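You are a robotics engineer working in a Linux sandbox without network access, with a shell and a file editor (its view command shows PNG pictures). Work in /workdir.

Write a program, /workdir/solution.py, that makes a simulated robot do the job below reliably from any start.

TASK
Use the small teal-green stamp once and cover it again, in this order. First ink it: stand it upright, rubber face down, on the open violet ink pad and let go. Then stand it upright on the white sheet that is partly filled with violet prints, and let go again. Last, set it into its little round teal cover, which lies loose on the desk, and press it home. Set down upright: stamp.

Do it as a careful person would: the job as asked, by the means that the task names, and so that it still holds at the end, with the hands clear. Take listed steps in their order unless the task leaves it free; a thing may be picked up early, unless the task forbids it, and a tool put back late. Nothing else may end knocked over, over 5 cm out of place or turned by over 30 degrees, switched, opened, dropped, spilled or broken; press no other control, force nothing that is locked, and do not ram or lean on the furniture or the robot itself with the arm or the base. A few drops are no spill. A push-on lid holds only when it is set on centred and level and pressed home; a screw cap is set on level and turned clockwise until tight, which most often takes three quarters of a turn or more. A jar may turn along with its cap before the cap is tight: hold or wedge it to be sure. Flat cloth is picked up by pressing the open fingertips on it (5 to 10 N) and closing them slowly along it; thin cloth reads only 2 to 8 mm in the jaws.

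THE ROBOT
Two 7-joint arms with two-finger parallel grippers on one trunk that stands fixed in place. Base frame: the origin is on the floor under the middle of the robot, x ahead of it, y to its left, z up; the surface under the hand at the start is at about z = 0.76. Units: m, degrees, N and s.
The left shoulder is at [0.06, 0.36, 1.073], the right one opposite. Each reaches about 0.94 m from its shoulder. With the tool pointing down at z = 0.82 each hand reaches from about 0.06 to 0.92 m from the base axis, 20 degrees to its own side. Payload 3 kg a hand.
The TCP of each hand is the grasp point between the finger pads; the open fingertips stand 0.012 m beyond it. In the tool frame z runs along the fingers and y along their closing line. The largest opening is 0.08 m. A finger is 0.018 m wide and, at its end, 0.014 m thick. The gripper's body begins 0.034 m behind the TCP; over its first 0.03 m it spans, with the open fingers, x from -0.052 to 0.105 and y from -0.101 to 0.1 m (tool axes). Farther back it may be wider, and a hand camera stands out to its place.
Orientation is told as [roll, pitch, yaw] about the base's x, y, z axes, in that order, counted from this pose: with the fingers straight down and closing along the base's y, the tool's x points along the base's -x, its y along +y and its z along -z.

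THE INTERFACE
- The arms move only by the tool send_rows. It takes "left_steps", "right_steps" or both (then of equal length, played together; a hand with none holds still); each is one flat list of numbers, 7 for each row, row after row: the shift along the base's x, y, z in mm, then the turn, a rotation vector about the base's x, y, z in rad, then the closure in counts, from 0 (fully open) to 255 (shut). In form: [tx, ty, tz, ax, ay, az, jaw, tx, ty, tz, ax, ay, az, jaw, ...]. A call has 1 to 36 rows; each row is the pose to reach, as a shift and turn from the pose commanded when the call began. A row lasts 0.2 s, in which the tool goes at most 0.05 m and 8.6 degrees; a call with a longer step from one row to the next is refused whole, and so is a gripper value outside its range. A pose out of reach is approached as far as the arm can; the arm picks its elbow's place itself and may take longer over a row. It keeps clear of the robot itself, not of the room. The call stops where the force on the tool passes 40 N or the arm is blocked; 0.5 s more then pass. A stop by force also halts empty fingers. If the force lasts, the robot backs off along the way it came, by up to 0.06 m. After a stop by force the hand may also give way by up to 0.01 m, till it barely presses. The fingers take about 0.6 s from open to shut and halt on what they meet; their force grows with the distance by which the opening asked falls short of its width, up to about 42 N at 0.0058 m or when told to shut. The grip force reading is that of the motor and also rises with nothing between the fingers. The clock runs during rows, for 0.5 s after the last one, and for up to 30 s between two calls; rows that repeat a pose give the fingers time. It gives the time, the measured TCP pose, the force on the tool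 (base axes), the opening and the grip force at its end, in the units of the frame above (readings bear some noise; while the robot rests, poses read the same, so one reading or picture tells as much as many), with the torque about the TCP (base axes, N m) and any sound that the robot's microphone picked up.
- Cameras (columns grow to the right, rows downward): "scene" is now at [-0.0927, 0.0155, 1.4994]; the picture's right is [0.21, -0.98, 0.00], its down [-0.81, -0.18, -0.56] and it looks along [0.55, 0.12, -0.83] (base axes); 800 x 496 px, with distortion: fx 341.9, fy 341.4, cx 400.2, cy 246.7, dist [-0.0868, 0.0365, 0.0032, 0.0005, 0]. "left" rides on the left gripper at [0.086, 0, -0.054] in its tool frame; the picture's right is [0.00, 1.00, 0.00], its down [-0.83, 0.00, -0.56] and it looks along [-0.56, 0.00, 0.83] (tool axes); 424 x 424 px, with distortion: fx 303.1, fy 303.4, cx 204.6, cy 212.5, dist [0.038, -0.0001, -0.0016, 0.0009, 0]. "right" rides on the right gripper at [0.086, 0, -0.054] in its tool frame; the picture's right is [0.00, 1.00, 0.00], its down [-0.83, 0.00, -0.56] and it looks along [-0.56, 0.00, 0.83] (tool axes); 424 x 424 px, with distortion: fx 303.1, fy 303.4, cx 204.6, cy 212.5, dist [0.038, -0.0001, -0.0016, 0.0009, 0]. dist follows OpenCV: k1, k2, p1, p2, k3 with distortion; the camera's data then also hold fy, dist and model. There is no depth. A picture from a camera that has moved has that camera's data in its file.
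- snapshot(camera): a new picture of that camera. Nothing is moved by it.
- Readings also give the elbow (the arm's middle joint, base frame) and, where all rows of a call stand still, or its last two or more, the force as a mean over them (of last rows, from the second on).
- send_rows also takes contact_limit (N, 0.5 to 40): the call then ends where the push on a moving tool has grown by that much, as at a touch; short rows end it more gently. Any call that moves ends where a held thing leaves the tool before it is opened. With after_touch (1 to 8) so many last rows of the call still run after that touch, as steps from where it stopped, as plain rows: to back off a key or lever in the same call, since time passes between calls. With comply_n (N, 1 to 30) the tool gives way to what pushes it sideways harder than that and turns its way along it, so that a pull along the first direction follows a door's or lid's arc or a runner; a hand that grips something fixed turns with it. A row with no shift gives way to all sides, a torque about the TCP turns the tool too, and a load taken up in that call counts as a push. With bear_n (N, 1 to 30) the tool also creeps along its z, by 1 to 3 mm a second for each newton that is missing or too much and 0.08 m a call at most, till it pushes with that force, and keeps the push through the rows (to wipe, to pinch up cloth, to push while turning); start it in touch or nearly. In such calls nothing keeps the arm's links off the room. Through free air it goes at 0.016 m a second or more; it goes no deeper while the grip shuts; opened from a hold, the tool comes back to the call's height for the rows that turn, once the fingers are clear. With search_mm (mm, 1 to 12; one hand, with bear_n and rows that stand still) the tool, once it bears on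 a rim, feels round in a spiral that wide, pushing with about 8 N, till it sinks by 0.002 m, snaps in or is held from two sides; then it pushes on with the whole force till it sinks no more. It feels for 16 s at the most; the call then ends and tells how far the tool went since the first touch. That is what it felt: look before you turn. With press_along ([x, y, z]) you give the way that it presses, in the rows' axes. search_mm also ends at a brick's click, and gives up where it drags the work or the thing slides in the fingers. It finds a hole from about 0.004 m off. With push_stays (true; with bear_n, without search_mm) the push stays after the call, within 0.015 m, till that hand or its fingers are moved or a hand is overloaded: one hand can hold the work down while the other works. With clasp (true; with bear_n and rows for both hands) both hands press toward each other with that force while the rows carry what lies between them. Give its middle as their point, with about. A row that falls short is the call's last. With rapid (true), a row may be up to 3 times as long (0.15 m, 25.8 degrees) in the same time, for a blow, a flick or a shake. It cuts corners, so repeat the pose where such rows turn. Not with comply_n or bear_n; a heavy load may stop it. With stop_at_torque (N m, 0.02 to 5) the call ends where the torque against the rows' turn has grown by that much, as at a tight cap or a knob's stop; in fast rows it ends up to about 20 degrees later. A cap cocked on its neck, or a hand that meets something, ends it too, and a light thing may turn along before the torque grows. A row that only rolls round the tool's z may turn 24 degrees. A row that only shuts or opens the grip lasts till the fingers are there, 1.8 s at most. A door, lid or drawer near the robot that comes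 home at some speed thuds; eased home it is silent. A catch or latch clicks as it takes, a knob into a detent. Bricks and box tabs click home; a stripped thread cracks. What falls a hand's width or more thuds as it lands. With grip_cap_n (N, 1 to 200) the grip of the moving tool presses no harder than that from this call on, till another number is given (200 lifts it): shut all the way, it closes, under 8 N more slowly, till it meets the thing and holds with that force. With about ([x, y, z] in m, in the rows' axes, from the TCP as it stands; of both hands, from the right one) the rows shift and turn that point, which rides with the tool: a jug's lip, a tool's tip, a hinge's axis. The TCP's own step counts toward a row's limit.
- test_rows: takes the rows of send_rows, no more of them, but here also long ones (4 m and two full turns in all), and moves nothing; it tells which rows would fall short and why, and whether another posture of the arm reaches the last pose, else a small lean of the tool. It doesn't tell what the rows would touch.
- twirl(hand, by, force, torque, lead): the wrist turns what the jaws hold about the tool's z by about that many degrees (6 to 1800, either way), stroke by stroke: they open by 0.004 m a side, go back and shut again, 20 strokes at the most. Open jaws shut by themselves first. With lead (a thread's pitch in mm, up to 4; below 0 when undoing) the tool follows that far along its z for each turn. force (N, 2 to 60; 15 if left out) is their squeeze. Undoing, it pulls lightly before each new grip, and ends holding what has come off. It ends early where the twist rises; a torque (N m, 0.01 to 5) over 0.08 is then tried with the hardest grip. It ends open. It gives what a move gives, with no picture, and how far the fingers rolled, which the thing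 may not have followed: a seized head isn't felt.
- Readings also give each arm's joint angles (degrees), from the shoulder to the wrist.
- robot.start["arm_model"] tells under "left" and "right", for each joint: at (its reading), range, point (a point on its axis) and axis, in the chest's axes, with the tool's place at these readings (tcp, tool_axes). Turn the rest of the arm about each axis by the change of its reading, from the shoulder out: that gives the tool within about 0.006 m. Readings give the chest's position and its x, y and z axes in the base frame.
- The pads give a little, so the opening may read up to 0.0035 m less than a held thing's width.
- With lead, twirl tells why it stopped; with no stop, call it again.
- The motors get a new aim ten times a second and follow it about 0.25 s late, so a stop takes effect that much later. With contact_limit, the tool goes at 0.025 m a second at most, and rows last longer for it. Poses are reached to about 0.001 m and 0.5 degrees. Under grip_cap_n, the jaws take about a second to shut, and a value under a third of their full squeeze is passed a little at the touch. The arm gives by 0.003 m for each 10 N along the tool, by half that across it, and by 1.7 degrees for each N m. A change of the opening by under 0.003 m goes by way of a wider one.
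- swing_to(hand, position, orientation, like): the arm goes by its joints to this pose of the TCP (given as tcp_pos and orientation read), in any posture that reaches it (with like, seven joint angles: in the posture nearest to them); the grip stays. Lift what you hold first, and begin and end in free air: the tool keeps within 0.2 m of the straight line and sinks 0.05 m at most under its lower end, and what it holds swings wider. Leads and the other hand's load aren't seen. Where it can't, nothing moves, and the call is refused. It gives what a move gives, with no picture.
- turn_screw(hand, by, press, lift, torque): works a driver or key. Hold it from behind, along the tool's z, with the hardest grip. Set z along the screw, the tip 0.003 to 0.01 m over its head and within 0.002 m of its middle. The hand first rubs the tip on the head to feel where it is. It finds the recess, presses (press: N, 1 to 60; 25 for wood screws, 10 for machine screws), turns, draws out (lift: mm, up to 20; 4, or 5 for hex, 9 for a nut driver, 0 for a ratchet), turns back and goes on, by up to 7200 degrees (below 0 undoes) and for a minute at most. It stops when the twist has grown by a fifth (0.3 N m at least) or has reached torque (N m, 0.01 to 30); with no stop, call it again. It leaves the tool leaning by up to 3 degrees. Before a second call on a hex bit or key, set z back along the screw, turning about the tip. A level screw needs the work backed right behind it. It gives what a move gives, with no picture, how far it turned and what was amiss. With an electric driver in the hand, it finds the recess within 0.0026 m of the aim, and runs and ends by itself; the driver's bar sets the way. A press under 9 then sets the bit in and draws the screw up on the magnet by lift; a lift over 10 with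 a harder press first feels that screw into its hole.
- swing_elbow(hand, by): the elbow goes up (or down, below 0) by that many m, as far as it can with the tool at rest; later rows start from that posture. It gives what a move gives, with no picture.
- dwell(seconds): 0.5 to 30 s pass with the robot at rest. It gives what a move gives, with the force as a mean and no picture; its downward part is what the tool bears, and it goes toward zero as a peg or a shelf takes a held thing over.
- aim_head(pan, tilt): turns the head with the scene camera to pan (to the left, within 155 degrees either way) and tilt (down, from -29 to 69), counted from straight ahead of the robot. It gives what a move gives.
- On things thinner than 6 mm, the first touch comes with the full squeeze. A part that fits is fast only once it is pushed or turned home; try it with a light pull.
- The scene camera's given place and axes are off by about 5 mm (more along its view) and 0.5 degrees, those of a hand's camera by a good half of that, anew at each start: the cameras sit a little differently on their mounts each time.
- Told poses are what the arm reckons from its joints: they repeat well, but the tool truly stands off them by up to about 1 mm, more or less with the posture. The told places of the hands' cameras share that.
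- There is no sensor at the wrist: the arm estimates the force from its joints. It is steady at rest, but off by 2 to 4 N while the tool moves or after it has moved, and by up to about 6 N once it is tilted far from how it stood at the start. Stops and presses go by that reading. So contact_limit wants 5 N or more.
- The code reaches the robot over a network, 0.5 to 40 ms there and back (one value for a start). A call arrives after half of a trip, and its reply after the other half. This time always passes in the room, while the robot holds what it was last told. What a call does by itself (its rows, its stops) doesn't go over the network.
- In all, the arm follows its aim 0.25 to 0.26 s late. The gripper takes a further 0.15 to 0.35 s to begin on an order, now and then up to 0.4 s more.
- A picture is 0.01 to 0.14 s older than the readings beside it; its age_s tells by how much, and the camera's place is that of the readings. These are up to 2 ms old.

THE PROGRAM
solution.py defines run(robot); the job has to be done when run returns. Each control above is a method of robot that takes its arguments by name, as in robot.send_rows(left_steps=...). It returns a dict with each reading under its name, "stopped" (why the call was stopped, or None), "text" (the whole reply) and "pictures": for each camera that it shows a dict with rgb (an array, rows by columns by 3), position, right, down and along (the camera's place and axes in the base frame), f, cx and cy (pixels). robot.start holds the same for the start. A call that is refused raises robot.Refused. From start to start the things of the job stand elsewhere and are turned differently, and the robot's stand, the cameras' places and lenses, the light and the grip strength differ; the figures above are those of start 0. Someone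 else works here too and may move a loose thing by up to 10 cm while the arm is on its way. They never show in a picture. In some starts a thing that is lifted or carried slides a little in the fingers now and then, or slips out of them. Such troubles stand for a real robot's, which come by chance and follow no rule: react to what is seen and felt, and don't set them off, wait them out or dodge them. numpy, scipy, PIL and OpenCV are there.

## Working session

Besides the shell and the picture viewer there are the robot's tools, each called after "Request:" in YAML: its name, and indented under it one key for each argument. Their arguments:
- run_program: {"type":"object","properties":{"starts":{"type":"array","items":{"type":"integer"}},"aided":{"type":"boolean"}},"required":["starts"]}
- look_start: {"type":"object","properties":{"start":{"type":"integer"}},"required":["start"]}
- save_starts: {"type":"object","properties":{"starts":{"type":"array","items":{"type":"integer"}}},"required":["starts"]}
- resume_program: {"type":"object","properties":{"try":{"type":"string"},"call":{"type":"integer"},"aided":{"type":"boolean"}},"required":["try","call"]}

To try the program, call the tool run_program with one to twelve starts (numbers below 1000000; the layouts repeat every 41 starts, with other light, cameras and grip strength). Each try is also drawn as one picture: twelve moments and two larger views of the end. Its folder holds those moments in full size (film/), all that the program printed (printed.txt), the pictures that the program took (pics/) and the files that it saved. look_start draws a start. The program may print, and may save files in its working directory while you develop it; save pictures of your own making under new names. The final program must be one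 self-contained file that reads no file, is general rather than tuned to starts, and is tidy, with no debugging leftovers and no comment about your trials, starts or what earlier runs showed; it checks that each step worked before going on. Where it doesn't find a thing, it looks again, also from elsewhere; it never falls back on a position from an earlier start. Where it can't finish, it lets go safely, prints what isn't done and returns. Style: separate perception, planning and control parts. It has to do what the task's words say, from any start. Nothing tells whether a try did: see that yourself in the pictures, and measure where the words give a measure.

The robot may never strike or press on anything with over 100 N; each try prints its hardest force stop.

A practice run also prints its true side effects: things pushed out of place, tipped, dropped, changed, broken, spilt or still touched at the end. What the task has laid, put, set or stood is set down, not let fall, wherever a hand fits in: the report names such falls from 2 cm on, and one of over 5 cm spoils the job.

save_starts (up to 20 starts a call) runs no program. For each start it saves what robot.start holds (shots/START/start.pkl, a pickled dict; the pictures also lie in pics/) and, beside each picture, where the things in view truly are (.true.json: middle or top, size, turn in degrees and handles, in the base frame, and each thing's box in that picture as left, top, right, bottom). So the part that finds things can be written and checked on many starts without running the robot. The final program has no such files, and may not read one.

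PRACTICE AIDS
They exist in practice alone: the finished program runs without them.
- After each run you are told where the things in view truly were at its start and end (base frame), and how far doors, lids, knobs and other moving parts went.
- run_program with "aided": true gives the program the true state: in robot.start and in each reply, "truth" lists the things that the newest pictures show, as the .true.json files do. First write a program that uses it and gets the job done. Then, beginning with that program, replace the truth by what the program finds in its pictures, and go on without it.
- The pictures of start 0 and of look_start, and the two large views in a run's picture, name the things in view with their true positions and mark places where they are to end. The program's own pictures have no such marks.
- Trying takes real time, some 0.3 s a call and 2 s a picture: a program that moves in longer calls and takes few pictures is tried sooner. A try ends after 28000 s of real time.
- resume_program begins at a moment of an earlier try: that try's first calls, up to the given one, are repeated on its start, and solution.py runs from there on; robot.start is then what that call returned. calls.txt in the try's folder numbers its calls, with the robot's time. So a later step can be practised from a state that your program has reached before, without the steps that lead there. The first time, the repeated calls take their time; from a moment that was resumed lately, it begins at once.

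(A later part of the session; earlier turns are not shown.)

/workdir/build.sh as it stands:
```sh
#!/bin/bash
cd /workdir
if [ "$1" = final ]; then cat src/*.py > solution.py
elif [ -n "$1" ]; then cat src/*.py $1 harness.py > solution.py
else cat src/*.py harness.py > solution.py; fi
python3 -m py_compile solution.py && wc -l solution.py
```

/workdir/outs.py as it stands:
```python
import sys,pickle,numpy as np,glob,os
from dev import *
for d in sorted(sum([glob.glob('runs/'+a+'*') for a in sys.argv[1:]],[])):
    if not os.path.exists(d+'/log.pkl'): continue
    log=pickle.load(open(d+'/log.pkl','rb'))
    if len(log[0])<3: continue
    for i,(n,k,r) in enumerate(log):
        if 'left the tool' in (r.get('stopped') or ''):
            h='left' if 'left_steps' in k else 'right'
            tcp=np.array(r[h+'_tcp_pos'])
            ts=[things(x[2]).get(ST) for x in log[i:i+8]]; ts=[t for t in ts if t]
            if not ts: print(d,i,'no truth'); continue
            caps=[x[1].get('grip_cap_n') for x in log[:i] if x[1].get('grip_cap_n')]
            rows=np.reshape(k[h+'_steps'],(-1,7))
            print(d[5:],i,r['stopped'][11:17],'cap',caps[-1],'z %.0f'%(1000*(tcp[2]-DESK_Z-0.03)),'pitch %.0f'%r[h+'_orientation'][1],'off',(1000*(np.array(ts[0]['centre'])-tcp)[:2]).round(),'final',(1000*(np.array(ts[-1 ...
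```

```bash
cd /workdir && python3 outs.py 043; cat runs/043_start140/debug.txt | cut -c1-190
```

```text
043_start139 47 row 8  cap 10.0 z 31 pitch -0 off [10. 32.] final [10. 32.] z 32 tilt 0
043_start140 49 row 7  cap 10.0 z 31 pitch 0 off [ 3. 32.] final [ 3. 32.] z 11 tilt 101
043_start144 58 row 18 cap 10.0 z 31 pitch 0 off [ 3. 57.] final [ 3. 57.] z 20 tilt 0
   14 find sheet True [ 544. -141.  760.]
   22 calibrate [-1.3  2.4 -1.5 -3.5 -0.2 -2.8]
   22 find pad True [490. 194. 772.]
   22 find cover True [590.6 173.4 762. ] sup 1.00 err [ 0.6  0.4 -0.1] true tilt 0
   22 find stamp True [591.1 332.2 760. ] tilt 0 sup 0.92 err [ 0.1  0.2 -0.4] true tilt 0
Done: look over the desk.
   22 plan_carry left pitch 0>0 yaw 75>75 z 0.821 cost 22
   24 find stamp True [590.9 331.6 760. ] tilt 0 sup 0.97 err [-0.1 -0.4 -0.4] true tilt 0
   27 find stamp True [590.9 331.7 760. ] tilt 0 sup 0.86 err [-0.1 -0.3 -0.4] true tilt 0
   32 look_holding foot [ 1.2  0.3 29.1] axis [-0.8 -0.5] sup 1.00 open 19.2 z 31.6 tilt 1.1 err [-0.6 -0.   0.2] true tilt 1
   32 find pad True [488. 194. 772.]
   35 look_holding foot [ 1.2  0.3 29.1] axis [-0.9 -0.4] sup 1.00 open 18.6 z 16.8 tilt 1.1 err [-0.2 -1.2  0.4] true tilt 1
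   37 dab True z 43.0 F [-5.1, 1.7, 16.6]
   40 find stamp True [487.9 195.2 772. ] tilt 0 sup 0.97 err [-0.1  0.2 -0.4] true tilt 0
Done: ink the stamp.
   40 plan_carry left pitch 0>0 yaw 75>45 z 0.821 cost 20
   42 find stamp True [487.8 195.6 772. ] tilt 0 sup 0.98 err [-0.2  0.6 -0.4] true tilt 0
   45 find stamp True [488.1 196.7 772. ] tilt 0 sup 0.97 err [ 0.1  1.7 -0.4] true tilt 0
   [49 send_rows] stopped in row 7 (left hand): the held thing left the tool; the commanded pose is now the 
Trying to stamp the sheet: the left arm was stopped in row 7 (left hand): the held thing left the tool; the commanded pose is now the measured one.
   54 find lost False
   56 find lost True [573.  -32.9 773. ] tilt 91 level 0 err [-0.1 -0.1  1.4] true tilt 101
   58 find lost False
   60 find lost True [574.4 -33.6 772. ] tilt 84 level 0 err [ 0.4 -0.   3. ] true tilt 101
   60 plan_carry left pitch 41>-36 yaw -128>-203 z 0.803 cost 148
   63 find stamp True [574.4 -33.6 772. ] tilt 84 sup 0.00 err [ 0.4 -0.   3. ] true tilt 101
   66 find stamp True [574.4 -33.6 772. ] tilt 84 sup 0.00 err [ 0.4 -0.   3. ] true tilt 101
   75 find stamp True [590.4 -18.7 760. ] tilt 0 sup 0.98 err [ 0.4  0.3 -0.4] true tilt 0
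   75 plan_carry left pitch 0>0 yaw -165>-165 z 0.821 cost 26
   78 find stamp True [590.3 -18.8 760. ] tilt 0 sup 0.92 err [ 0.3  0.2 -0.4] true tilt 0
   81 find stamp True [589.8 -18.8 760. ] tilt 0 sup 0.84 err [-0.2  0.2 -0.4] true tilt 0
   85 look_holding foot [ 1.   0.1 29.8] axis [-0.6 -0.4] sup 0.86 open 18.8 z 31.5 tilt 0.6 err [0.4 0.1 0.1] true tilt 0
   85 find sheet True [ 544. -141.  760.]
   88 look_holding foot [ 1.2  0.1 29.5] axis [-0.8 -0.2] sup 1.00 open 18.4 z 5.2 tilt 0.7 err [ 0.4 -0.  -0.1] true tilt 0
   90 dab True z 30.3 F [-2.8, 3.3, 13.0]
   93 find stamp True [ 544.  -140.5  760. ] tilt 0 sup 1.00 err [ 0.  -0.5 -0.4] true tilt 0
Done: stamp the sheet.
   93 plan_carry left pitch 0>0 yaw -150>-45 z 0.821 cost 20
   95 find stamp True [ 544.2 -140.2  760. ] tilt 0 sup 0.98 err [ 0.2 -0.2 -0.4] true tilt 0
   98 find stamp True [ 544.  -140.4  760. ] tilt 0 sup 0.81 err [ 0.  -0.4 -0.4] true tilt 0
  104 look_holding foot [ 1.4  0.2 28.6] axis [-0.6 -0.5] sup 1.00 open 19.2 z 32.5 tilt 0.9 err [0.  0.9 0.1] true tilt 1
  104 find cover True [590.  173.2 762. ] sup 1.00 err [-0.   0.2 -0.1] true tilt 0
  107 look_holding foot [ 0.8  0.4 28.7] axis [ 0.  -0.7] sup 0.67 open 18.6 z 11.1 tilt 0.9 err [-0.4  0.8 -0.2] true tilt 1
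  107 find cover True [589.8 173.3 762. ] sup 1.00 err [-0.2  0.3 -0.1] true tilt 0
  110 look_holding foot [ 1.   0.3 28.7] axis [-0.2 -0.6] sup 0.60 open 18.6 z 11.1 tilt 0.8 err [-0.5  0.7 -0.2] true tilt 1
  110 find cover True [589.9 173.2 762. ] sup 1.00 err [-0.1  0.2 -0.1] true tilt 0
   [111 send_rows] heard: snap | stopped in row 11 (left hand): the force on the tool changed by as much as was asked; the 
  111 touch_down True z 31.3 F [-0.5, -0.6, 0.3]
  113 dab True z 31.0 F [-2.7, -0.1, 14.1]
  116 find stamp True [589.7 173.6 760. ] tilt 0 sup 0.92 err [-0.3  0.6 -1.4] true tilt 0
Done: cover the stamp.
calls, pictures 34, cpu 23
```

View /workdir/runs/043_start140/film.png

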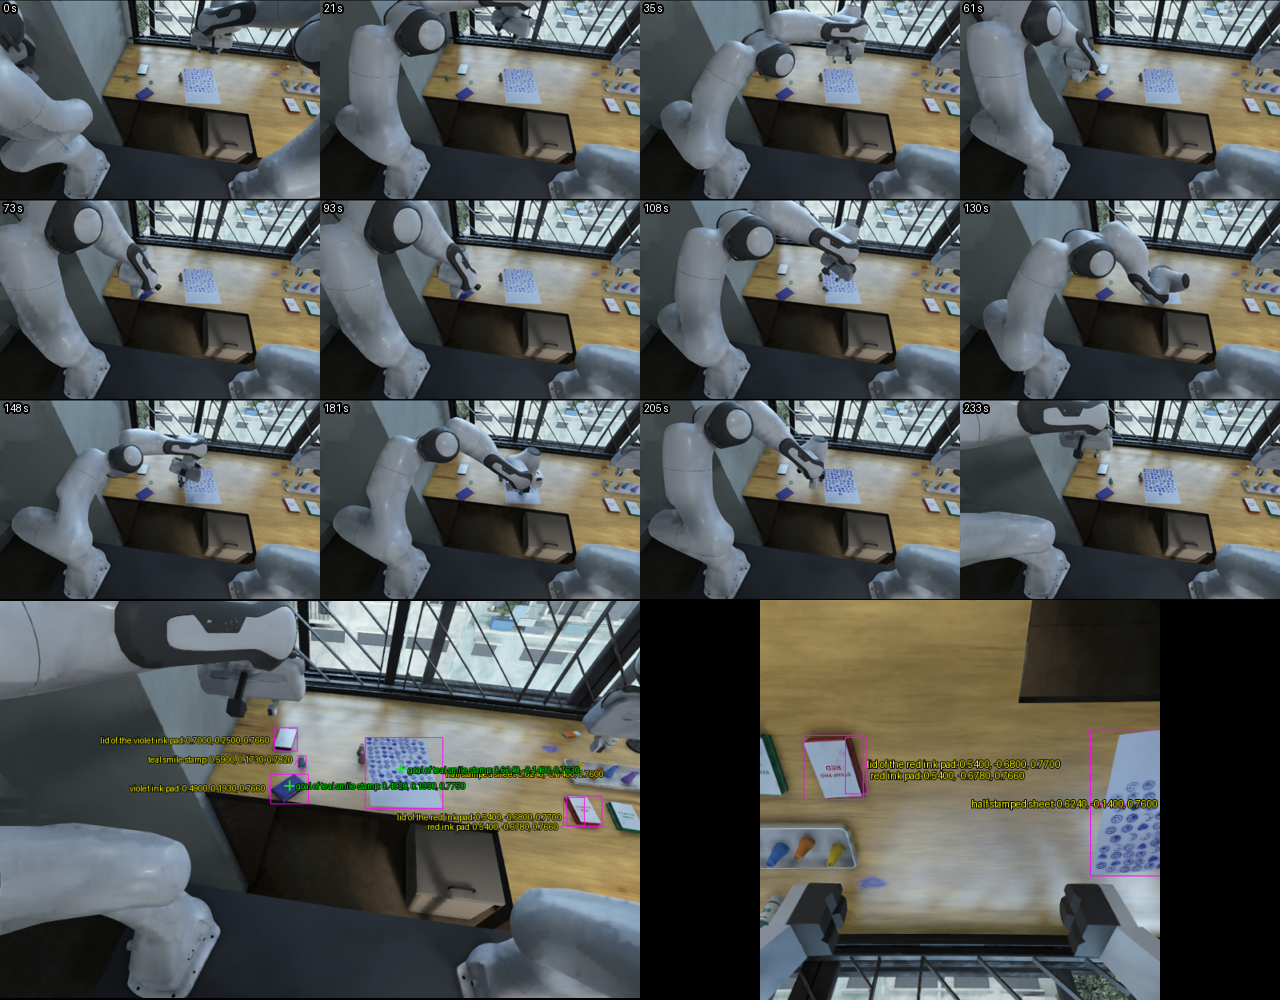

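```bash
cd /workdir && cat src/10_view.py src/20_desk.py src/25_calib.py src/40_flat.py
```

```text
# ----------------------------------------------------------------------------
# Perception: cameras
# ----------------------------------------------------------------------------
@dataclass(frozen=True)
class Patch:
    """A level grid of cells; rows run along x and columns along y."""
    x0: float
    y0: float
    rows: int
    cols: int
    cell: float

    @classmethod
    def around(cls, centre, half, cell):
        n = int(round(half / cell))
        return cls(centre[0] - n * cell, centre[1] - n * cell, 2 * n + 1, 2 * n + 1, cell)

    @classmethod
    def covering(cls, points, cell):
        low, high = points[:, :2].min(0), points[:, :2].max(0)
        return cls(*low, *(np.ceil((high - low) / cell).astype(int) + 1), cell)

    def place(self, row, col, z=DESK_Z):
        row, col = np.asarray(row, float), np.asarray(col, float)
        return np.stack([self.x0 + row * self.cell, self.y0 + col * self.cell, np.full(row.shape, z)], -1)

    def places(self, z=DESK_Z):
        return self.place(*np.indices((self.rows, self.cols)), z)

    def index(self, points):
        return (points[..., 0] - self.x0) / self.cell, (points[..., 1] - self.y0) / self.cell


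@dataclass(frozen=True)
class View:
    """A picture with its camera. The columns of axes are right, down and along."""
    rgb: np.ndarray
    position: np.ndarray
    axes: np.ndarray
    lens: np.ndarray
    dist: np.ndarray
    clear: np.ndarray           # False where the robot's own fingers are in the way

    @classmethod
    def of(cls, picture):
        rgb = np.asarray(picture["rgb"], np.float32)
        axes = np.column_stack([picture[k] for k in ("right", "down", "along")])
        lens = np.array([[picture["f"], 0, picture["cx"]],
                         [0, picture.get("fy", picture["f"]), picture["cy"]], [0, 0, 1]])
        return cls(rgb, np.array(picture["position"], float), Rotation.from_matrix(axes).as_matrix(), lens,
                   np.array(picture.get("dist", np.zeros(5)), float), np.ones(rgb.shape[:2], bool))

    def project(self, points):
        """Pixels (column, row) of points; far outside the picture for those out of sight."""
        local = (np.asarray(points) - self.position) @ self.axes
        depth = np.maximum(local[..., 2], 1e-6)
        x, y = local[..., 0] / depth, local[..., 1] / depth
        r2 = x * x + y * y
        lost = r2 > 2.5
        x, y, r2 = (np.where(lost, 0.0, a) for a in (x, y, r2))
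        k1, k2, p1, p2, k3 = self.dist
        radial = 1 + r2 * (k1 + r2 * (k2 + r2 * k3))
        u = self.lens[0, 0] * (x * radial + 2 * p1 * x * y + p2 * (r2 + 2 * x * x)) + self.lens[0, 2]
        v = self.lens[1, 1] * (y * radial + p1 * (r2 + 2 * y * y) + 2 * p2 * x * y) + self.lens[1, 2]
        return np.where(lost[..., None], -1e3, np.stack([u, v], -1))

    def scale(self, point):
        """Pixels to the metre at a point."""
        return self.lens[0, 0] / np.linalg.norm(point - self.position)

    def rays(self, pixels):
        """The rays through the pixels, each as long as takes it one metre down."""
        pixels = np.asarray(pixels, float)
        flat = cv2.undistortPoints(pixels.reshape(-1, 1, 2), self.lens, self.dist).reshape(-1, 2)
        rays = np.column_stack([flat, np.ones(len(flat))]) @ self.axes.T
        return (rays / np.maximum(-rays[:, 2:], 1e-3)).reshape(pixels.shape[:-1] + (3,))

    def cast(self, pixels, z):
        """Where the rays through the pixels meet the level plane at height z."""
        return self.position + self.rays(pixels) * (self.position[2] - z)

    def sample(self, image, pixels):
        """Values of an image at an array of pixels, and whether each pixel shows the room."""
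        u, v = (np.ascontiguousarray(pixels[..., k], np.float32) for k in (0, 1))
        values = cv2.remap(image, u, v, cv2.INTER_LINEAR, borderMode=cv2.BORDER_REPLICATE)
        return values, cv2.remap(self.clear.astype(np.float32), u, v, cv2.INTER_LINEAR) > 0.99

    def from_above(self, patch, z=DESK_Z):
        """The picture as a map of the level plane at height z, and which cells were seen."""
        return self.sample(self.rgb, self.project(patch.places(z)))

    def corrected(self, correction):
        """This view with its camera shifted and turned (a rotation vector) in the camera's own axes."""
        return replace(self, position=self.position + self.axes @ correction[:3],
                       axes=self.axes @ Rotation.from_rotvec(correction[3:]).as_matrix())

    def without(self, solids):
        """This view with the outlines of some convex solids (arrays of corners) blanked."""
        clear = self.clear.astype(np.uint8)
        for corners in solids:
            pixels = self.project(corners).reshape(-1, 2)
            pixels = pixels[pixels[:, 0] > -999]
            if len(pixels) > 2:
                cv2.fillConvexPoly(clear, cv2.convexHull(np.round(pixels).astype(np.int32)), 0)
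        return replace(self, clear=clear.astype(bool))


def smooth(image, sigma):
    return cv2.GaussianBlur(image, (0, 0), sigma)


def disc(radius):
    r = max(1, int(round(radius)))
    return cv2.getStructuringElement(cv2.MORPH_ELLIPSE, (2 * r + 1, 2 * r + 1))


def opened(mask, radius):
    return cv2.morphologyEx(mask.astype(np.uint8), cv2.MORPH_OPEN, disc(radius)).astype(bool)


def closed(mask, radius):
    return cv2.morphologyEx(mask.astype(np.uint8), cv2.MORPH_CLOSE, disc(radius)).astype(bool)


def grown(mask, radius):
    return cv2.dilate(mask.astype(np.uint8), disc(radius)).astype(bool)


def shares(rgb):
    """Red, green and blue as shares of their sum; very dark pixels come out grey."""
    total = rgb.sum(-1, keepdims=True)
    return np.moveaxis((rgb + 3) / (total + 9), -1, 0)


def tints(rgb):
    """Log ratios of green to red and of blue to green; very dark pixels come out grey."""
    red, green, blue = np.moveaxis(np.log(rgb + 5), -1, 0)
    return green - red, blue - green


def violet(rgb, least=0.42):
    return tints(smooth(rgb, 0.7))[1] > least


def detail(rgb, seen, fine, coarse):
    """Band-passed log brightness per colour, which changes little with exposure and glare."""
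    log = np.log(rgb + 12) * seen[..., None]
    weight = seen.astype(np.float32)
    near, far = (smooth(log, s) / np.maximum(smooth(weight, s), 1e-3)[..., None] for s in (fine, coarse))
    return ((near - far) * seen[..., None]).astype(np.float32)


# ----------------------------------------------------------------------------
# Perception: the desk, its walls and what stands tall on it
# ----------------------------------------------------------------------------
@dataclass(frozen=True)
class Desk:
    """The desk top in its own axes: ahead, toward the window, and left, toward the side wall."""
    turn: float
    near: float
    far: float
    wall: float

    def local(self, points):
        return points @ heading(self.turn), points @ heading(self.turn + 90.0)

    def place(self, ahead, left, z=DESK_Z):
        return ahead * heading(self.turn) + left * heading(self.turn + 90.0) + z * UP

    def room(self, points):
        """Distance from the side wall and from the window."""
        ahead, left = self.local(points)
        before, beside = self.near - WALL_OVERHANG - ahead, self.wall - left
        corner = np.hypot(np.maximum(before, 0), np.maximum(beside, 0)) + np.minimum(np.maximum(before, beside), 0)
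        return np.minimum(corner, self.far - ahead)

    def cramped(self, by):
        """The same with the walls that much closer."""
        return Desk(self.turn, self.near - by, self.far - by, self.wall - by)

    def holds(self, points, margin=0.0):
        ahead, left = self.local(points)
        return (ahead > self.near + margin) & (ahead < self.far - margin) & (left < self.wall - margin)

    def corners(self, width):
        return np.array([self.place(a, b) for a in (self.near, self.far) for b in (self.wall, self.wall - width)])


def wood_mask(rgb, seen):
    rgb = smooth(rgb, 0.8)
    red, green, blue = shares(rgb)
    brown = seen & (red - blue > 0.09) & (red - green > 0.015) & (green - blue > 0.03) & (rgb[..., 0] > 55)
    if brown.sum() < 200:
        return np.zeros_like(brown)
    return opened(brown & (rgb[..., 0] > 0.55 * np.median(rgb[..., 0][brown])), 1)


def find_desk(views, cell=0.004):
    """Fits the desk's three edges to the wood that the views show. Unseen wood only makes it smaller."""
    patch = Patch(-0.1, -0.8, int(1.4 / cell), int(2.0 / cell), cell)
    places = patch.places()
    wood, rim = np.zeros((2, patch.rows, patch.cols), bool)
    for view in views:
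        rgb, seen = view.from_above(patch)
        mask = wood_mask(rgb, seen)
        wood |= mask
        rim |= mask & grown(~mask, 1) & ~grown(~seen, 2)
    labels, _ = ndimage.label(opened(wood, 2))
    wood = (labels > 0) & (np.bincount(labels.ravel())[labels] * cell ** 2 > 0.003)
    if wood.sum() * cell ** 2 < 0.03 or not (rim & wood).any():
        return None

    def straightness(turn):
        bins = np.arange(-2, 2, cell)
        counts = [ndimage.gaussian_filter1d(np.histogram(edge @ heading(turn + a), bins)[0].astype(float), 1.0)
                  for a in (0.0, 90.0)]
        return sum((c ** 2).sum() for c in counts)

    edge, top = places[rim & wood], places[wood]
    turn = max(np.arange(0, 90, 0.25), key=straightness)
    turn = max(turn + np.array([-180.0, -90.0, 0.0, 90.0]), key=lambda t: np.percentile(top @ heading(t), 2))
    ahead, left = top @ heading(turn), top @ heading(turn + 90.0)

    def bound(values):
        """The highest value that a strip a few centimetres long still reaches."""
        return np.sort(values)[-min(len(values), int(0.06 / cell))]

    wall = bound(left)
    return Desk(float(turn), -bound(-ahead[left > wall - 0.25]), bound(ahead[left > wall - 0.8]), wall)


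def raised_points(view, other):
    """Points of a view that match the other view far better well above the desk than on it."""
    levels = np.arange(-0.02, 0.076, 0.005)
    rays = view.rays(np.stack(np.indices(view.clear.shape)[::-1], -1))
    own, their = (detail(v.rgb, v.clear, 0.9, 6.0) for v in (view, other))
    costs, seen = [], ~grown(~view.clear, 4)
    for level in levels:
        marks, shown = other.sample(their, other.project(view.position + rays * (view.position[2] - DESK_Z - level)))
        costs.append(smooth(((marks - own) ** 2).mean(-1), 2.0))
        seen &= ~grown(~shown, 4)
    costs = np.array(costs)
    flat, best = costs[levels < 0.016].min(0), costs.min(0)
    texture = smooth((own ** 2).mean(-1), 2.0)
    sure = opened(seen & (best < 0.4 * flat) & (best < 0.3 * texture) & (flat - best > 0.002) & (best < costs[-1]), 1)
    return view.position + rays[sure] * (view.position[2] - DESK_Z - levels[costs.argmin(0)[sure]])[:, None]


def tall_things(views, desk, patch):
    """A map of the heights of what stands tall on the desk, from a row of overlapping views."""
    heights, votes = np.zeros((2, patch.rows, patch.cols))
    for view, other in [*zip(views, views[1:]), *zip(views[1:], views)]:
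        points = raised_points(view, other)
        points = points[desk.holds(points, 0.02)]
        row, col = np.round(patch.index(points)).astype(int)
        inside = (row >= 0) & (row < patch.rows) & (col >= 0) & (col < patch.cols)
        found = np.zeros_like(heights)
        np.maximum.at(found, (row[inside], col[inside]), points[inside, 2] - DESK_Z)
        heights = np.maximum(heights, found)
        votes += grown(found > 0, 1)
    return cv2.dilate(np.where(votes >= 3, heights, 0.0), disc(1))


# ----------------------------------------------------------------------------
# Perception: how a hand's camera really sits on its mount
# ----------------------------------------------------------------------------
def matching_pixels(first, second, patch):
    """Pairs of pixels at which two views show the same spots of the desk's plane."""
    maps, seen = zip(*(view.from_above(patch) for view in (first, second)))
    both = ~grown(~(seen[0] & seen[1]), 6)
    marks = [detail(m, s, 1.6, 8.0)[..., :2].mean(-1) for m, s in zip(maps, seen)]
    if both.mean() < 0.1:
        return np.zeros((2, 0, 2))
    one, two = (np.clip(128 + 40 * m / m[both].std(), 0, 255).astype(np.uint8) for m in marks)
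    spots = cv2.goodFeaturesToTrack(one, 150, 0.08, 10, mask=(~grown(~both, 14)).astype(np.uint8), blockSize=9)
    if spots is None:
        return np.zeros((2, 0, 2))
    there, found, _ = cv2.calcOpticalFlowPyrLK(one, two, spots, None, winSize=(31, 31), maxLevel=2)
    back, _, _ = cv2.calcOpticalFlowPyrLK(two, one, there, None, winSize=(31, 31), maxLevel=2)
    good = (found[:, 0] > 0) & (np.linalg.norm(back - spots, axis=-1)[:, 0] < 0.5)
    return np.array([view.project(patch.place(cells[good, 0, 1], cells[good, 0, 0]))
                     for view, cells in ((first, spots), (second, there))])


def calibrate(views, centre):
    """The camera's correction that makes views of the desk around centre agree, or None."""
    patch = Patch.around(centre, 0.11, 0.0007)
    pairs = [(a, b) for a in range(len(views)) for b in range(a)]
    doubt = np.repeat([0.004, 0.006], 3)
    correction = np.zeros(6)
    for tolerance in (0.001, 0.0003, 0.0002):
        fixed = [view.corrected(correction) for view in views]
        matches = [(a, b, matching_pixels(fixed[a], fixed[b], patch)) for a, b in pairs]
        matches = [match for match in matches if match[2].shape[1] >= 10]
        if len(matches) < len(views):
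            return None

        def gaps(x):
            moved = [view.corrected(x) for view in views]
            return np.vstack([moved[a].cast(pixels[0], DESK_Z) - moved[b].cast(pixels[1], DESK_Z)
                              for a, b, pixels in matches])[:, :2]

        correction = least_squares(lambda x: np.append(gaps(x) / tolerance, x / doubt), correction,
                                   loss="soft_l1", x_scale=doubt).x
    return correction if np.median(np.linalg.norm(gaps(correction), axis=1)) < 0.0008 else None


# ----------------------------------------------------------------------------
# Perception: the ink pad, the sheet and bare desk, by their colours and sizes
# ----------------------------------------------------------------------------
@dataclass(frozen=True)
class Rectangle:
    centre: np.ndarray
    turn: float
    size: tuple

    def depth(self, points):
        """How far inside the nearest edge the points lie."""
        offsets = points - self.centre
        return np.minimum(*(side / 2 - np.abs(offsets @ heading(self.turn + a)) for side, a in zip(self.size, (0, 90))))


def fit_rectangle(evidence, patch, size):
    """The rectangle of a given size with the highest mean evidence, and that mean."""
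    cells = Patch.around((0, 0), np.hypot(*size) / 2, patch.cell).places(0.0)
    best, best_mean = None, -np.inf
    for turn in np.arange(0.0, 180.0, 3.0):
        kernel = np.clip(0.5 + Rectangle(np.zeros(3), turn, size).depth(cells) / patch.cell, 0, 1).astype(np.float32)
        means = cv2.filter2D(evidence.astype(np.float32), -1, kernel / kernel.sum(), borderType=cv2.BORDER_CONSTANT)
        if means.max() > best_mean:
            best = Rectangle(patch.place(*np.unravel_index(means.argmax(), means.shape)), turn, size)
            best_mean = means.max()
    return best, best_mean


def vote(masks, seen):
    """1 where most of the views that see a cell say yes, -1 where they don't, 0 where none sees it."""
    yes, count = np.sum(np.logical_and(masks, seen), 0), np.sum(seen, 0)
    return np.where(count == 0, 0, np.where(2 * yes > count, 1, -1))


def find_pad(views, patch):
    maps, seen = zip(*(view.from_above(patch, DESK_Z + PAD_HEIGHT / 2) for view in views))
    evidence = vote([violet(rgb) for rgb in maps], seen)
    pad, mean = fit_rectangle(evidence, patch, PAD_SIZE)
    inside = evidence[pad.depth(patch.places()) > 0.004]
    return pad if mean > 0.4 and (inside < 0).mean() < 0.1 else None


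def find_clearings(views, desk, patch):
    """Places, a few centimetres apart, with bare wood all round."""
    maps, seen = zip(*(view.from_above(patch) for view in views))
    bare = closed(vote([wood_mask(*both) for both in zip(maps, seen)], seen) > 0, 1)
    roomy = (ndimage.distance_transform_edt(bare) * patch.cell > 0.035) & desk.holds(patch.places(), 0.06)
    step = round(0.025 / patch.cell)
    return patch.places()[::step, ::step][roomy[::step, ::step]]


def paper_and_ink(view, patch):
    """Maps of printed-on paper, of the violet ink on it, and of what the view sees."""
    rgb, seen = view.from_above(patch)
    bluer = tints(smooth(rgb, 0.7))[1]
    wider_than_a_print = disc(0.014 / patch.cell)
    ground = cv2.morphologyEx(np.where(seen, bluer, 1).astype(np.float32), cv2.MORPH_OPEN, wider_than_a_print)
    bright = cv2.morphologyEx(rgb[..., 1] * seen, cv2.MORPH_CLOSE, wider_than_a_print)
    white = seen & (ground > 0.0) & (ground < 0.38) & (bright > 70)
    ink = white & (bluer - ground > 0.1) & (rgb[..., 1] < 0.9 * bright)
    printed = opened(closed(ink, 0.015 / patch.cell), 0.012 / patch.cell)
    ink &= grown(printed, 0.025 / patch.cell)
    if ink.sum() * patch.cell ** 2 < 0.0003:
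        return np.zeros_like(seen), np.zeros_like(seen), seen
    tint, level = np.median(ground[ink]), np.median(bright[ink])
    return seen & (bluer > tint - 0.09) & (ground < 0.42) & (bright > 0.5 * level), ink, seen


def find_sheet(views, patch):
    """The middle of the prints on the sheet, and the blank spot nearest to the sheet's centre; or None."""
    papers, inks, seen = zip(*(paper_and_ink(view, patch) for view in views))
    seen = [shown & ink.any() for shown, ink in zip(seen, inks)]
    ink = np.any(inks, 0)
    sheet, mean = fit_rectangle(vote(papers, seen) + 0.5 * ink, patch, SHEET_SIZE)
    places = patch.places()
    ink &= sheet.depth(places) > 0
    if mean < 0.7 or ink.sum() * patch.cell ** 2 < 0.002:
        return None
    used = cv2.fillConvexPoly(np.zeros(ink.shape, np.uint8), cv2.convexHull(cv2.findNonZero(ink.astype(np.uint8))), 1)
    blank = np.minimum(ndimage.distance_transform_edt(used == 0) * patch.cell, 0.018)
    worth = 10 * blank - np.linalg.norm(places - sheet.centre, axis=-1) - (sheet.depth(places) < 0.04)
    return places[ink].mean(0), places[np.unravel_index(worth.argmax(), worth.shape)]


def on_sheet(view, point):
    """Whether a view shows the printed sheet all round a point."""
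    patch = Patch.around(point, 0.12, 0.002)
    paper, _, seen = paper_and_ink(view, patch)
    around = seen & (apart(patch.places(), point) < 0.03)
    return around.sum() * patch.cell ** 2 > 0.0005 and paper[around].mean() > 0.9
```

```bash
cd /workdir && cat src/30_teal.py src/35_fallen.py src/50_arm.py
```

```text
# ----------------------------------------------------------------------------
# Perception: the stamp and its cover, by their outlines
# ----------------------------------------------------------------------------
def surface_of(profile):
    """Rings of points on a body of revolution about z."""
    heights = np.union1d(profile[:, 0], np.arange(0, profile[-1, 0], 0.0015))
    radii = np.interp(heights, *profile.T)
    return radii[:, None, None] * heading(np.arange(0.0, 360.0, 4.0)) + heights[:, None, None] * UP


STAMP, COVER, COVERED_STAMP = (surface_of(p) for p in (STAMP_PROFILE, COVER_PROFILE, COVERED_PROFILE))


@dataclass(frozen=True)
class Piece:
    """A round teal thing: its shape, the middle of its foot, its axis, and how well a picture bore it out."""
    shape: np.ndarray
    foot: np.ndarray
    axis: np.ndarray
    support: float = 0.0

    @property
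    def length(self):
        return self.shape[-1, 0, 2]

    @property
    def middle(self):
        return self.foot + self.axis * self.length / 2

    @property
    def tilt(self):
        return np.degrees(np.arccos(np.clip(self.axis[2], -1, 1)))

    @property
    def fallen(self):
        return self.tilt > 8

    @property
    def frame(self):
        """The base's axes as rows, after the shortest turn that takes z to the piece's axis."""
        halfway = self.axis + UP
        return (np.eye(3) - np.outer(halfway, halfway) / max(halfway[2], 1e-9)) * [[1], [1], [-1]]

    @property
    def surface(self):
        return self.foot + self.shape @ self.frame

    @property
    def level(self):
        """The height of its lowest point."""
        return self.surface[..., 2].min()

    def placed(self, middle, axis):
        return replace(self, foot=middle - unit(axis) * self.length / 2, axis=unit(axis))

    def moved(self, turn, shift):
        return replace(self, foot=turn @ self.foot + shift, axis=turn @ self.axis)

    def silhouette(self, view):
        mask = np.zeros(view.clear.shape, np.uint8)
        rings = np.round(16 * view.project(self.surface[:, ::2])).astype(np.int32)
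        if rings.min() > -15000:
            for lower, upper in zip(rings, rings[1:]):
                cv2.fillConvexPoly(mask, cv2.convexHull(np.vstack([lower, upper])), 1, shift=4)
        return mask.astype(bool)


def outline(view, piece):
    """Points of the piece's shape that lie on its outline in a view, with the outward directions there."""
    mask = piece.silhouette(view).astype(np.uint8)
    borders, _ = cv2.findContours(mask, cv2.RETR_EXTERNAL, cv2.CHAIN_APPROX_NONE)
    if not borders or len(borders[0]) < 12:
        return np.zeros((0, 3)), np.zeros((0, 2))
    border = borders[0][::1 + len(borders[0]) // 130, 0]
    down, right = np.gradient(smooth(mask.astype(np.float32), 2.0))
    normals = -unit(np.column_stack([g[border[:, 1], border[:, 0]] for g in (right, down)]) + 1e-9)
    pixels = view.project(piece.surface).reshape(-1, 2)
    out, along = (n @ pixels.T - (n * border).sum(1, keepdims=True) for n in (normals, normals[:, ::-1] * [-1, 1]))
    chosen = np.argmax(np.where((np.abs(along) < 2) & (out < 3), out, -np.inf), 1)
    return piece.shape.reshape(-1, 3)[chosen], normals


def teal_signals(view, shape):
    """Three images: one that falls from teal to desk or sheet, one that falls from teal to pad, and blueness."""
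    red_weight = 1.15 if shape is COVER else 1.6            # ink stains make the stamp dark rather than green
    rgb = smooth(view.rgb, 0.8)
    red, green, blue = np.moveaxis(rgb, -1, 0)
    return np.dstack([green - red_weight * red, 2 * green - red - 0.7 * blue, tints(rgb)[1]])


@dataclass(frozen=True)
class Edges:
    """Where teal ends along a set of lines in a picture."""
    pixels: np.ndarray
    strength: np.ndarray
    in_sight: np.ndarray
    on_pad: np.ndarray          # the pad lies behind the edge
    faded: np.ndarray           # the teal turns into the pad's colour before it ends


def teal_edges(view, signals, pixels, normals, reach):
    steps = np.arange(-reach - 1, reach + 1.01, 0.25)
    values, seen = view.sample(signals, pixels[:, None] + steps[:, None] * normals[:, None])
    in_sight, on_pad = seen[:, np.abs(steps) < 2.1].all(1), values[:, steps > 1, 2].max(1) > 0.52
    values = np.where(on_pad[:, None], values[..., 1], values[..., 0])
    falls = np.where(seen[:, :-4] & seen[:, 4:], values[:, :-4] - values[:, 4:], 0)
    steps = steps[2:-2]
    best = np.argmax(falls * (1 - 0.3 * (steps / reach) ** 2), 1)
    strength = falls[np.arange(len(best)), best]
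    peak = np.maximum(falls - 0.6 * strength[:, None], 0) * (np.abs(steps - steps[best, None]) < 2.1)
    found = pixels + ((peak * steps).sum(1) / np.maximum(peak.sum(1), 1e-6))[:, None] * normals
    within, beyond = view.sample(signals, np.array([found - 2 * normals, found + 2 * normals]))[0][..., 2]
    return Edges(found, strength, in_sight, on_pad, on_pad & ((within > STAIN_BLUENESS) | (beyond < 0.52)))


def tamed(misses):
    """Misses whose squares grow only slowly once they are large."""
    return np.sign(misses) * np.sqrt(np.log1p(misses ** 2))


def fit_outline(view, guess, shifts, leans, reach):
    """Moves a piece till its outline lies on the picture's edges, which are sought within reach.

    The rows of shifts and leans are the ways in which its middle and its axis may move, each
    as long as such a move is likely to be.
    """
    def posed(x):
        return guess.placed(guess.middle + x[:len(shifts)] @ shifts, guess.axis + x[len(shifts):] @ leans)

    def misses(x):
        piece = posed(x)
        return ((view.project(piece.foot + points @ piece.frame) - pixels) * normals).sum(1)

    signals, scale = teal_signals(view, guess.shape), view.scale(guess.middle)
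    x = np.zeros(len(shifts) + len(leans))
    for width in np.maximum(np.round(scale * reach * np.array([1.0, 0.6, 0.3, 0.0])), 2):
        piece = posed(x)
        points, normals = outline(view, piece)
        if not len(points):
            return replace(guess, support=0.0)
        edges = teal_edges(view, signals, view.project(piece.foot + points @ piece.frame), normals, width)
        judged = edges.in_sight & ~(edges.faded & (points[:, 2] < INKED_HEIGHT) & (guess.shape is STAMP))
        good = judged & (edges.strength > max(2.0, 0.2 * np.percentile(edges.strength, 75)))
        if good.sum() < 10 or edges.in_sight.mean() < 0.3:
            return replace(guess, support=0.0)
        points, normals, pixels = points[good], normals[good], edges.pixels[good]
        weight = np.sqrt(40 / len(points))
        x = least_squares(lambda x: np.append(weight * tamed(misses(x) / (0.25 * width)), x), x, xtol=1e-4).x
    tolerance = max(0.6, 0.0004 * scale) * np.where(edges.on_pad[good], 1.5, 1.0)
    return replace(posed(x), support=(np.abs(misses(x)) < tolerance).sum() / judged.sum())


def teal_mask(view):
    greener, bluer = tints(smooth(view.rgb, 0.8))
    return view.clear & (greener > 0.22) & (greener - bluer > 0.17) & (bluer > -0.4)


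def stained_mask(view):
    """All that may be part of the stamp once it has ink on it."""
    return view.clear & (violet(view.rgb) | (tints(smooth(view.rgb, 0.8))[0] > 0.22))


def teal_blobs(view, desk):
    """Masks and places of the teal patches on the desk that have about the size of the stamp or its cover."""
    labels, count = ndimage.label(closed(teal_mask(view), 2))
    for label in 1 + np.flatnonzero(np.bincount(labels.ravel())[1:] >= 12):
        blob = labels == label
        place = view.cast(ndimage.center_of_mass(blob)[::-1], DESK_Z + 0.01)
        area = blob.sum() / view.scale(place) ** 2
        if 0.00004 < area < 0.0022 and desk.holds(place, -0.02):
            yield blob, place


def guesses(view, blob):
    """What a teal patch may be: the cover, or the stamp standing on the desk or the pad."""
    pixel = ndimage.center_of_mass(blob)[::-1]
    low = view.cast(pixel, DESK_Z + 0.003)
    away = unit((low - view.position) * [1, 1, 0])
    for shift in (0.0, 0.007):
        yield Piece(COVER, low + shift * away - 0.003 * UP, UP)
    for level in (DESK_Z, DESK_Z + PAD_HEIGHT):
        yield Piece(STAMP, view.cast(pixel, level + 0.018) - 0.018 * UP, UP)


def fit_standing(view, guess, reach=0.007):
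    return fit_outline(view, guess, 0.01 * np.eye(3)[:2], np.zeros((0, 3)), reach)


def on_pad(view, piece):
    """Whether the surface round a piece is violet."""
    ring = piece.foot + 0.017 * heading(np.arange(0.0, 360.0, 10.0))
    masks = np.dstack([violet(view.rgb), piece.silhouette(view)]).astype(np.float32)
    (values,), (seen,) = view.sample(masks, view.project(ring[None]))
    return 2 * (values[:, 0] > 0.5)[seen & (values[:, 1] == 0)].sum() > (seen & (values[:, 1] == 0)).sum()


def share_of(mask, view, piece):
    """How much of what the view shows of a piece lies in a mask."""
    inside = piece.silhouette(view) & view.clear
    return mask[inside].sum() / max(inside.sum(), 1)


def merit(view, piece, blob):
    """How well a piece explains a teal patch: edges met, no teal left over, and a stamp teal all over."""
    spill = (blob & ~grown(piece.silhouette(view) & view.clear, 1)).sum() / blob.sum()
    if piece.shape is COVER:
        return piece.support - 1.5 * spill
    bare = max(0.7 - share_of(blob, view, piece), 0)
    wrong_level = on_pad(view, piece) != (piece.foot[2] > DESK_Z + PAD_HEIGHT / 2)
    return piece.support - 1.5 * spill - bare - 0.2 * wrong_level


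def find_pieces(view, desk):
    """Each stamp or cover that a view may show, with its lead over the other reading of that patch.

    A patch that is partly out of sight has no lead.
    """
    fringe = grown(np.pad(~view.clear, 1, constant_values=True), 3)[1:-1, 1:-1]
    for blob, _ in teal_blobs(view, desk):
        fits = [fit_standing(view, guess) for guess in guesses(view, blob)]
        merits = np.array([merit(view, fit, blob) for fit in fits])
        is_cover = np.array([fit.shape is COVER for fit in fits])
        for own in (is_cover, ~is_cover):
            best = np.argmax(np.where(own, merits, -np.inf))
            if merits[best] > 0.5:
                lead = merits[best] - max(merits[~own].max(), 0.3)
                yield fits[best], min(lead, 0.0) if (blob & fringe).any() else lead


def find_piece(views, desk, shape):
    """The clearest sighting of the stamp or the cover, or None."""
    sightings = [(piece, lead) for view in views for piece, lead in find_pieces(view, desk)
                 if piece.shape is shape and lead > 0.12]
    return max(sightings, key=lambda sighting: sighting[1])[0] if sightings else None


def follow_piece(view, piece):
    """The piece, placed more exactly if it stands, provided that the view shows it about where it was; else None."""
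    if piece.fallen:
        return piece if share_of(stained_mask(view), view, piece) > 0.5 else None
    piece = max((fit_standing(view, piece, reach) for reach in (0.002, 0.007)), key=lambda fit: fit.support)
    return piece if piece.support > 0.62 and share_of(teal_mask(view), view, piece) > 0.1 else None


def find_held_stamp(view, grasped, tool):
    """The stamp between the fingers, or None. Since the grasp it may have slid along them and leant toward one."""
    shifts = np.diag([0.0002, 0.002, 0.005]) @ tool.T
    leans = np.array([0.08 * tool[:, 1], 0.007 * np.cross(tool[:, 1], grasped.axis)])
    fits = [fit_outline(view, replace(grasped, foot=grasped.foot + slide * tool[:, 2]), shifts, leans, 0.003)
            for slide in (0.0, 0.003, 0.007, 0.011, 0.015, 0.019)]
    former = np.nonzero(grasped.silhouette(view))
    teal = teal_mask(view)[former]
    best = max(fits, key=lambda fit: fit.support - 2 * (teal & ~fit.silhouette(view)[former]).mean())
    may_hang_askew = (best.foot - grasped.foot) @ tool[:, 2] > 0.008
    return best if best.support > (0.6 if may_hang_askew else 0.35) else None


# ----------------------------------------------------------------------------
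# Perception: the stamp after a fall, when it may stand, lean or lie anyhow
# ----------------------------------------------------------------------------
SKIN = STAMP[STAMP[:, 0, 2] > 0.004][::-4, ::8].reshape(-1, 3)
CORE_HEIGHTS = np.arange(0.007, 0.036, 0.0025)
CORE_RADII = np.interp(CORE_HEIGHTS, *STAMP_PROFILE.T)


class TealRegion:
    """A teal patch in one view, with the ink-coloured parts round it that may belong to the stamp too."""

    def __init__(self, view, blob, place):
        self.distances = [ndimage.distance_transform_edt(~mask & view.clear) / view.scale(place)
                          for mask in (blob, blob | stained_mask(view))]
        border = np.argwhere(blob & grown(~blob, 1))[:, ::-1]
        self.rays = unit(view.rays(border[np.linspace(0, len(border) - 1, 60).astype(int)]))
        self.view = view

    def misses(self, stamp):
        """How far the stamp stands out of the patch, and the patch out of the stamp."""
        pixels = self.view.project(stamp.foot + SKIN @ stamp.frame).T[::-1]
        off_teal, off_stains = (ndimage.map_coordinates(d, pixels, order=1, mode="nearest") for d in self.distances)
        core = stamp.foot + np.outer(CORE_HEIGHTS, stamp.axis) - self.view.position
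        spilt = (np.linalg.norm(np.cross(self.rays[:, None], core), axis=-1) - CORE_RADII).min(1)
        return np.append(off_stains + 0.2 * off_teal * (SKIN[:, 2] > INKED_HEIGHT), np.maximum(spilt, 0))


def fit_regions(regions, middle, axis, may_lean=True):
    """The stamp near a given pose that best explains the regions, and its miss in mm, with leaning held against it."""
    guess = Piece(STAMP, middle, axis)

    def posed(x):
        return guess.placed(middle + 0.01 * x[:3], axis + may_lean * x[3:] @ guess.frame[:2])

    def misses(x):
        stamp = posed(x)
        return 1000 * np.concatenate([region.misses(stamp) for region in regions])

    fit = least_squares(misses, np.zeros(5), loss="soft_l1", xtol=3e-3, max_nfev=30)
    return posed(fit.x), np.abs(fit.fun).mean() + 0.03 * may_lean


def find_fallen_stamp(views, desk):
    """The stamp as the last view and two before it agree on it, or None."""
    sightings = [(view, blob, place) for view in views for blob, place in teal_blobs(view, desk)]
    fits = []
    for middle in [place for view, _, place in sightings if view is views[-1]]:
        nearby = [sighting for sighting in sightings if apart(sighting[2], middle) < 0.03][-3:]
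        if nearby[0][0] is not views[-1]:
            regions = [TealRegion(*sighting) for sighting in nearby]
            fits.append(fit_regions(regions, middle, UP, may_lean=False))
            upright = resting(fits[-1][0], level_under(fits[-1][0]))
            if any(fit_standing(region.view, upright).support < 0.85 for region in regions):
                fits += [fit_regions(regions, middle, axis) for axis in (UP, *heading(np.arange(0.0, 360.0, 60.0)))]
    fits = [(stamp, miss) for stamp, miss in fits if miss < 0.5 and -0.005 < stamp.level - DESK_Z < PAD_HEIGHT + 0.005]
    return min(fits, key=lambda fit: fit[1])[0] if fits else None


def level_under(stamp):
    """The height of what a roughly known stamp rests on: the desk, or else the pad or its lid."""
    return DESK_Z + PAD_HEIGHT * (stamp.level > DESK_Z + PAD_HEIGHT / 2)


def resting(stamp, level):
    return replace(stamp, foot=stamp.foot + (level - stamp.level) * UP)


def lying(stamp, place, direction):
    """The stamp on its side, with its middle over a place and its top that way."""
    return resting(stamp.placed(place, heading(direction) + UP / np.tan(np.radians(LYING_TILT))), place[2])


def settled(stamp, cover):
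    """A roughly known stamp, put exactly as it can rest, which may also be loose in the cover."""
    level = level_under(stamp)
    if not stamp.fallen:
        stamp = stamp.placed(stamp.middle, UP)
        level = DESK_Z + COVER_SEAT if apart(stamp.foot, cover.foot) < 0.005 else level
    elif abs(stamp.tilt - LYING_TILT) < 5:
        stamp = lying(stamp, stamp.middle, bearing(stamp.axis))
    return resting(stamp, level)
# ----------------------------------------------------------------------------
# Planning: the arm's kinematics and shape
# A pose is [x, y, z, yaw, pitch, roll] of the TCP. The yaw counts whole turns, and a
# positive pitch raises the camera's side of the hand.
# ----------------------------------------------------------------------------
TOOL_DOWN = np.diag([-1.0, 1.0, -1.0])
CAMERA_IN_TOOL = np.array([0.086, 0.0, -0.054])
CAMERA_LEAN = 34.0
LEAST_ELBOW_BEND = 22.0
FULL_OPENING = 0.08
GRASP_OPENING = 0.05


def tool_axes(pose):
    pose = np.asarray(pose, float)
    turn = Rotation.from_euler("ZYX", pose[..., 3:].reshape(-1, 3), degrees=True).as_matrix()
    return turn.reshape(pose.shape[:-1] + (3, 3)) @ TOOL_DOWN


def make_poses(position, yaw, pitch=0.0, roll=0.0):
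    position = np.asarray(position, float)
    return np.stack(np.broadcast_arrays(*np.moveaxis(position, -1, 0), yaw, pitch, roll), -1).astype(float)


def shifted(pose, by):
    return pose + make_poses(by, 0.0)


def box_corners(xs, ys, zs):
    return np.array([(x, y, z) for x in xs for y in ys for z in zs])


def finger_solids(opening, slack=0.0):
    """Convex pieces that enclose the fingers, in the tool frame."""
    solids = []
    for side in (-1, 1):
        inner = opening / 2 - 0.001
        tip = box_corners((-0.010, 0.010), side * (inner + np.array([0, 0.017])), (-0.009, 0.013))
        root = box_corners((-0.012, 0.012), side * (inner + np.array([0.012, 0.030])), (-0.036,))
        knee = box_corners((-0.010, 0.010), side * (inner + np.array([0.004, 0.021])), (-0.008,))
        solids += [tip, np.vstack([root, knee])]
    return [corners + slack * np.sign(corners - corners.mean(0)) for corners in solids]


def with_radius(centres, radius):
    return np.column_stack([centres, np.full(len(centres), radius)])


# Balls (x, y, z, radius) in the tool frame: palm, the box on its back, camera and its line of sight, flange and plug.
HAND_BALLS = np.vstack([
    with_radius(box_corners((-0.022, 0.0, 0.022), np.linspace(-0.098, 0.098, 9), (-0.038,)), 0.004),
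    with_radius(box_corners((-0.012, 0.012), (-0.085, 0.085), (-0.085,)), 0.021),
    with_radius(box_corners((-0.051,), (-0.017, 0.0, 0.017), (-0.043, -0.08)), 0.002),
    [(0.093, 0.0, -0.059, 0.021), (0.047, 0.0, -0.030, 0.004)],
    with_radius(box_corners((-0.015, 0.015), (-0.075, 0.075), (-0.12,)), 0.025),
    with_radius(box_corners((0.0,), (0.0,), (-0.125, -0.155, -0.19, -0.22, -0.25)), 0.05)])
# Balls (back from the wrist, toward the trunk, radius) and (along the elbow's axis, radius).
FOREARM_BALLS = np.array([(0, -0.005, 0.052), (0, 0.04, 0.055), (0, 0.085, 0.05), (0.07, 0.09, 0.042),
                          (0.14, 0.06, 0.048), (0.2, 0.02, 0.06), (0.28, 0, 0.06), (0.36, 0, 0.064)])
ELBOW_BALLS = np.array([(-0.06, 0.062), (0.06, 0.062)])
BALL_GAP = 0.008            # thin things count as this much wider, so that none fits in between the balls


def finger_balls(opening):
    return np.vstack([with_radius(box_corners((0.0,), np.array([-1, 1]) * (opening / 2 + out), (z,)), 0.011)
                      for out, z in ((0.007, 0.003), (0.018, -0.022))])


def cross_matrix(v):
    return np.cross(np.eye(3), v)


class Arm:
    """Kinematics of one arm for many postures at once (rows of joint angles in rad)."""

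    def __init__(self, model, chest_position, chest_axes):
        chest = np.array(chest_axes, float).T
        self.zero = np.radians(model["at"])
        self.limits = np.radians(model["range"])
        self.limits[3, 0] = np.radians(LEAST_ELBOW_BEND)
        self.points = np.array(model["point"]) @ chest.T + chest_position
        self.axes = unit(np.array(model["axis"]) @ chest.T)
        self.tcp = chest @ model["tcp"] + chest_position
        self.tool = Rotation.from_matrix(chest @ np.array(model["tool_axes"]).T).as_matrix()
        self.shoulder = self.points[0]
        self.side = np.sign(self.shoulder[1])
        self.forearm_sign = np.sign(self.axes[4] @ (self.points[4] - self.points[3]))
        self.flange_depth = (self.tcp - self.points[5]) @ self.tool[:, 2]
        flange = self.tcp - self.flange_depth * self.tool[:, 2]
        self.span = np.linalg.norm(np.diff([*self.points[[1, 3, 5]], flange], axis=0), axis=1).sum()
        self.crosses = [(cross_matrix(axis), cross_matrix(axis) @ cross_matrix(axis)) for axis in self.axes]

    def forward(self, q):
        """TCP, tool axes, and a point on each joint's axis with that axis."""
        turn, shift = np.tile(np.eye(3), (len(q), 1, 1)), np.zeros((len(q), 3))
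        points, axes = [], []
        for point, axis, (once, twice), angle in zip(self.points, self.axes, self.crosses, (q - self.zero).T):
            points.append(turn @ point + shift)
            axes.append(turn @ axis)
            angle = angle[:, None, None]
            turn = turn @ (np.eye(3) + np.sin(angle) * once + (1 - np.cos(angle)) * twice)
            shift = points[-1] - turn @ point
        return turn @ self.tcp + shift, turn @ self.tool, np.stack(points, 1), np.stack(axes, 1)

    def follow(self, q, poses, steps):
        """The nearest postures that give the poses, as the robot picks them, with their frames and misses."""
        wanted = tool_axes(poses)
        for step in range(steps + 1):
            frames = tcp, tool, points, axes = self.forward(q)
            twist = 0.5 * np.cross(tool, wanted, axis=1).sum(2)
            miss = np.hstack([poses[:, :3] - tcp, twist])
            if step == steps:
                return q, frames, np.linalg.norm(miss[:, :3], axis=1) + 0.1 * np.linalg.norm(twist, axis=1)
            jacobian = np.concatenate([np.cross(axes, tcp[:, None] - points), axes], 2)
            normal = jacobian.transpose(0, 2, 1) @ jacobian + 2e-5 * np.eye(6)
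            change = (jacobian @ np.linalg.solve(normal, miss[..., None]))[..., 0]
            q = np.clip(q + np.clip(change, -0.4, 0.4), *self.limits.T)

    def may_reach(self, poses):
        """False for poses that are plainly too far away."""
        flange = poses[:, :3] - self.flange_depth * tool_axes(poses)[:, :, 2]
        return np.linalg.norm(flange - self.shoulder, axis=1) < self.span

    def slack(self, q):
        """How many degrees each posture is from the nearest end of a joint's range."""
        return np.degrees(np.minimum(q - self.limits[:, 0], self.limits[:, 1] - q).min(1))

    def balls(self, frames, tip_balls):
        """Centres and radii of balls that enclose the arm; those of tip_balls come first."""
        tcp, tool, points, axes = frames
        own = np.vstack([tip_balls, HAND_BALLS])
        back, inward = -self.forearm_sign * axes[:, None, 4], -self.side * axes[:, None, 5]
        centres = [tcp[:, None] + own[:, :3] @ tool.transpose(0, 2, 1),
                   points[:, None, 4] + FOREARM_BALLS[:, :1] * back + FOREARM_BALLS[:, 1:2] * inward,
                   points[:, None, 3] + ELBOW_BALLS[:, :1] * axes[:, None, 3]]
        return np.concatenate(centres, 1), np.concatenate([own[:, -1], FOREARM_BALLS[:, -1], ELBOW_BALLS[:, -1]])
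```

```bash
cd /workdir && ./build.sh final && awk 'length>120' solution.py | wc -l; python3 -m pyflakes solution.py 2>&1 | head; grep -n "truth\|open(\|pickle\|debug" solution.py; cp solution.py final_v2.py; md5sum solution.py
```

```text
1959 solution.py
0
python3.13: No module named pyflakes
1557:    def open(self, width):
1752:            hand.open(hold.opening)
1866:        self.hand.open(max(GRASP_OPENING, self.hand.reading("opening") + 0.014))
2dca1c358929f454fd25a8146b921a0a  solution.py
```

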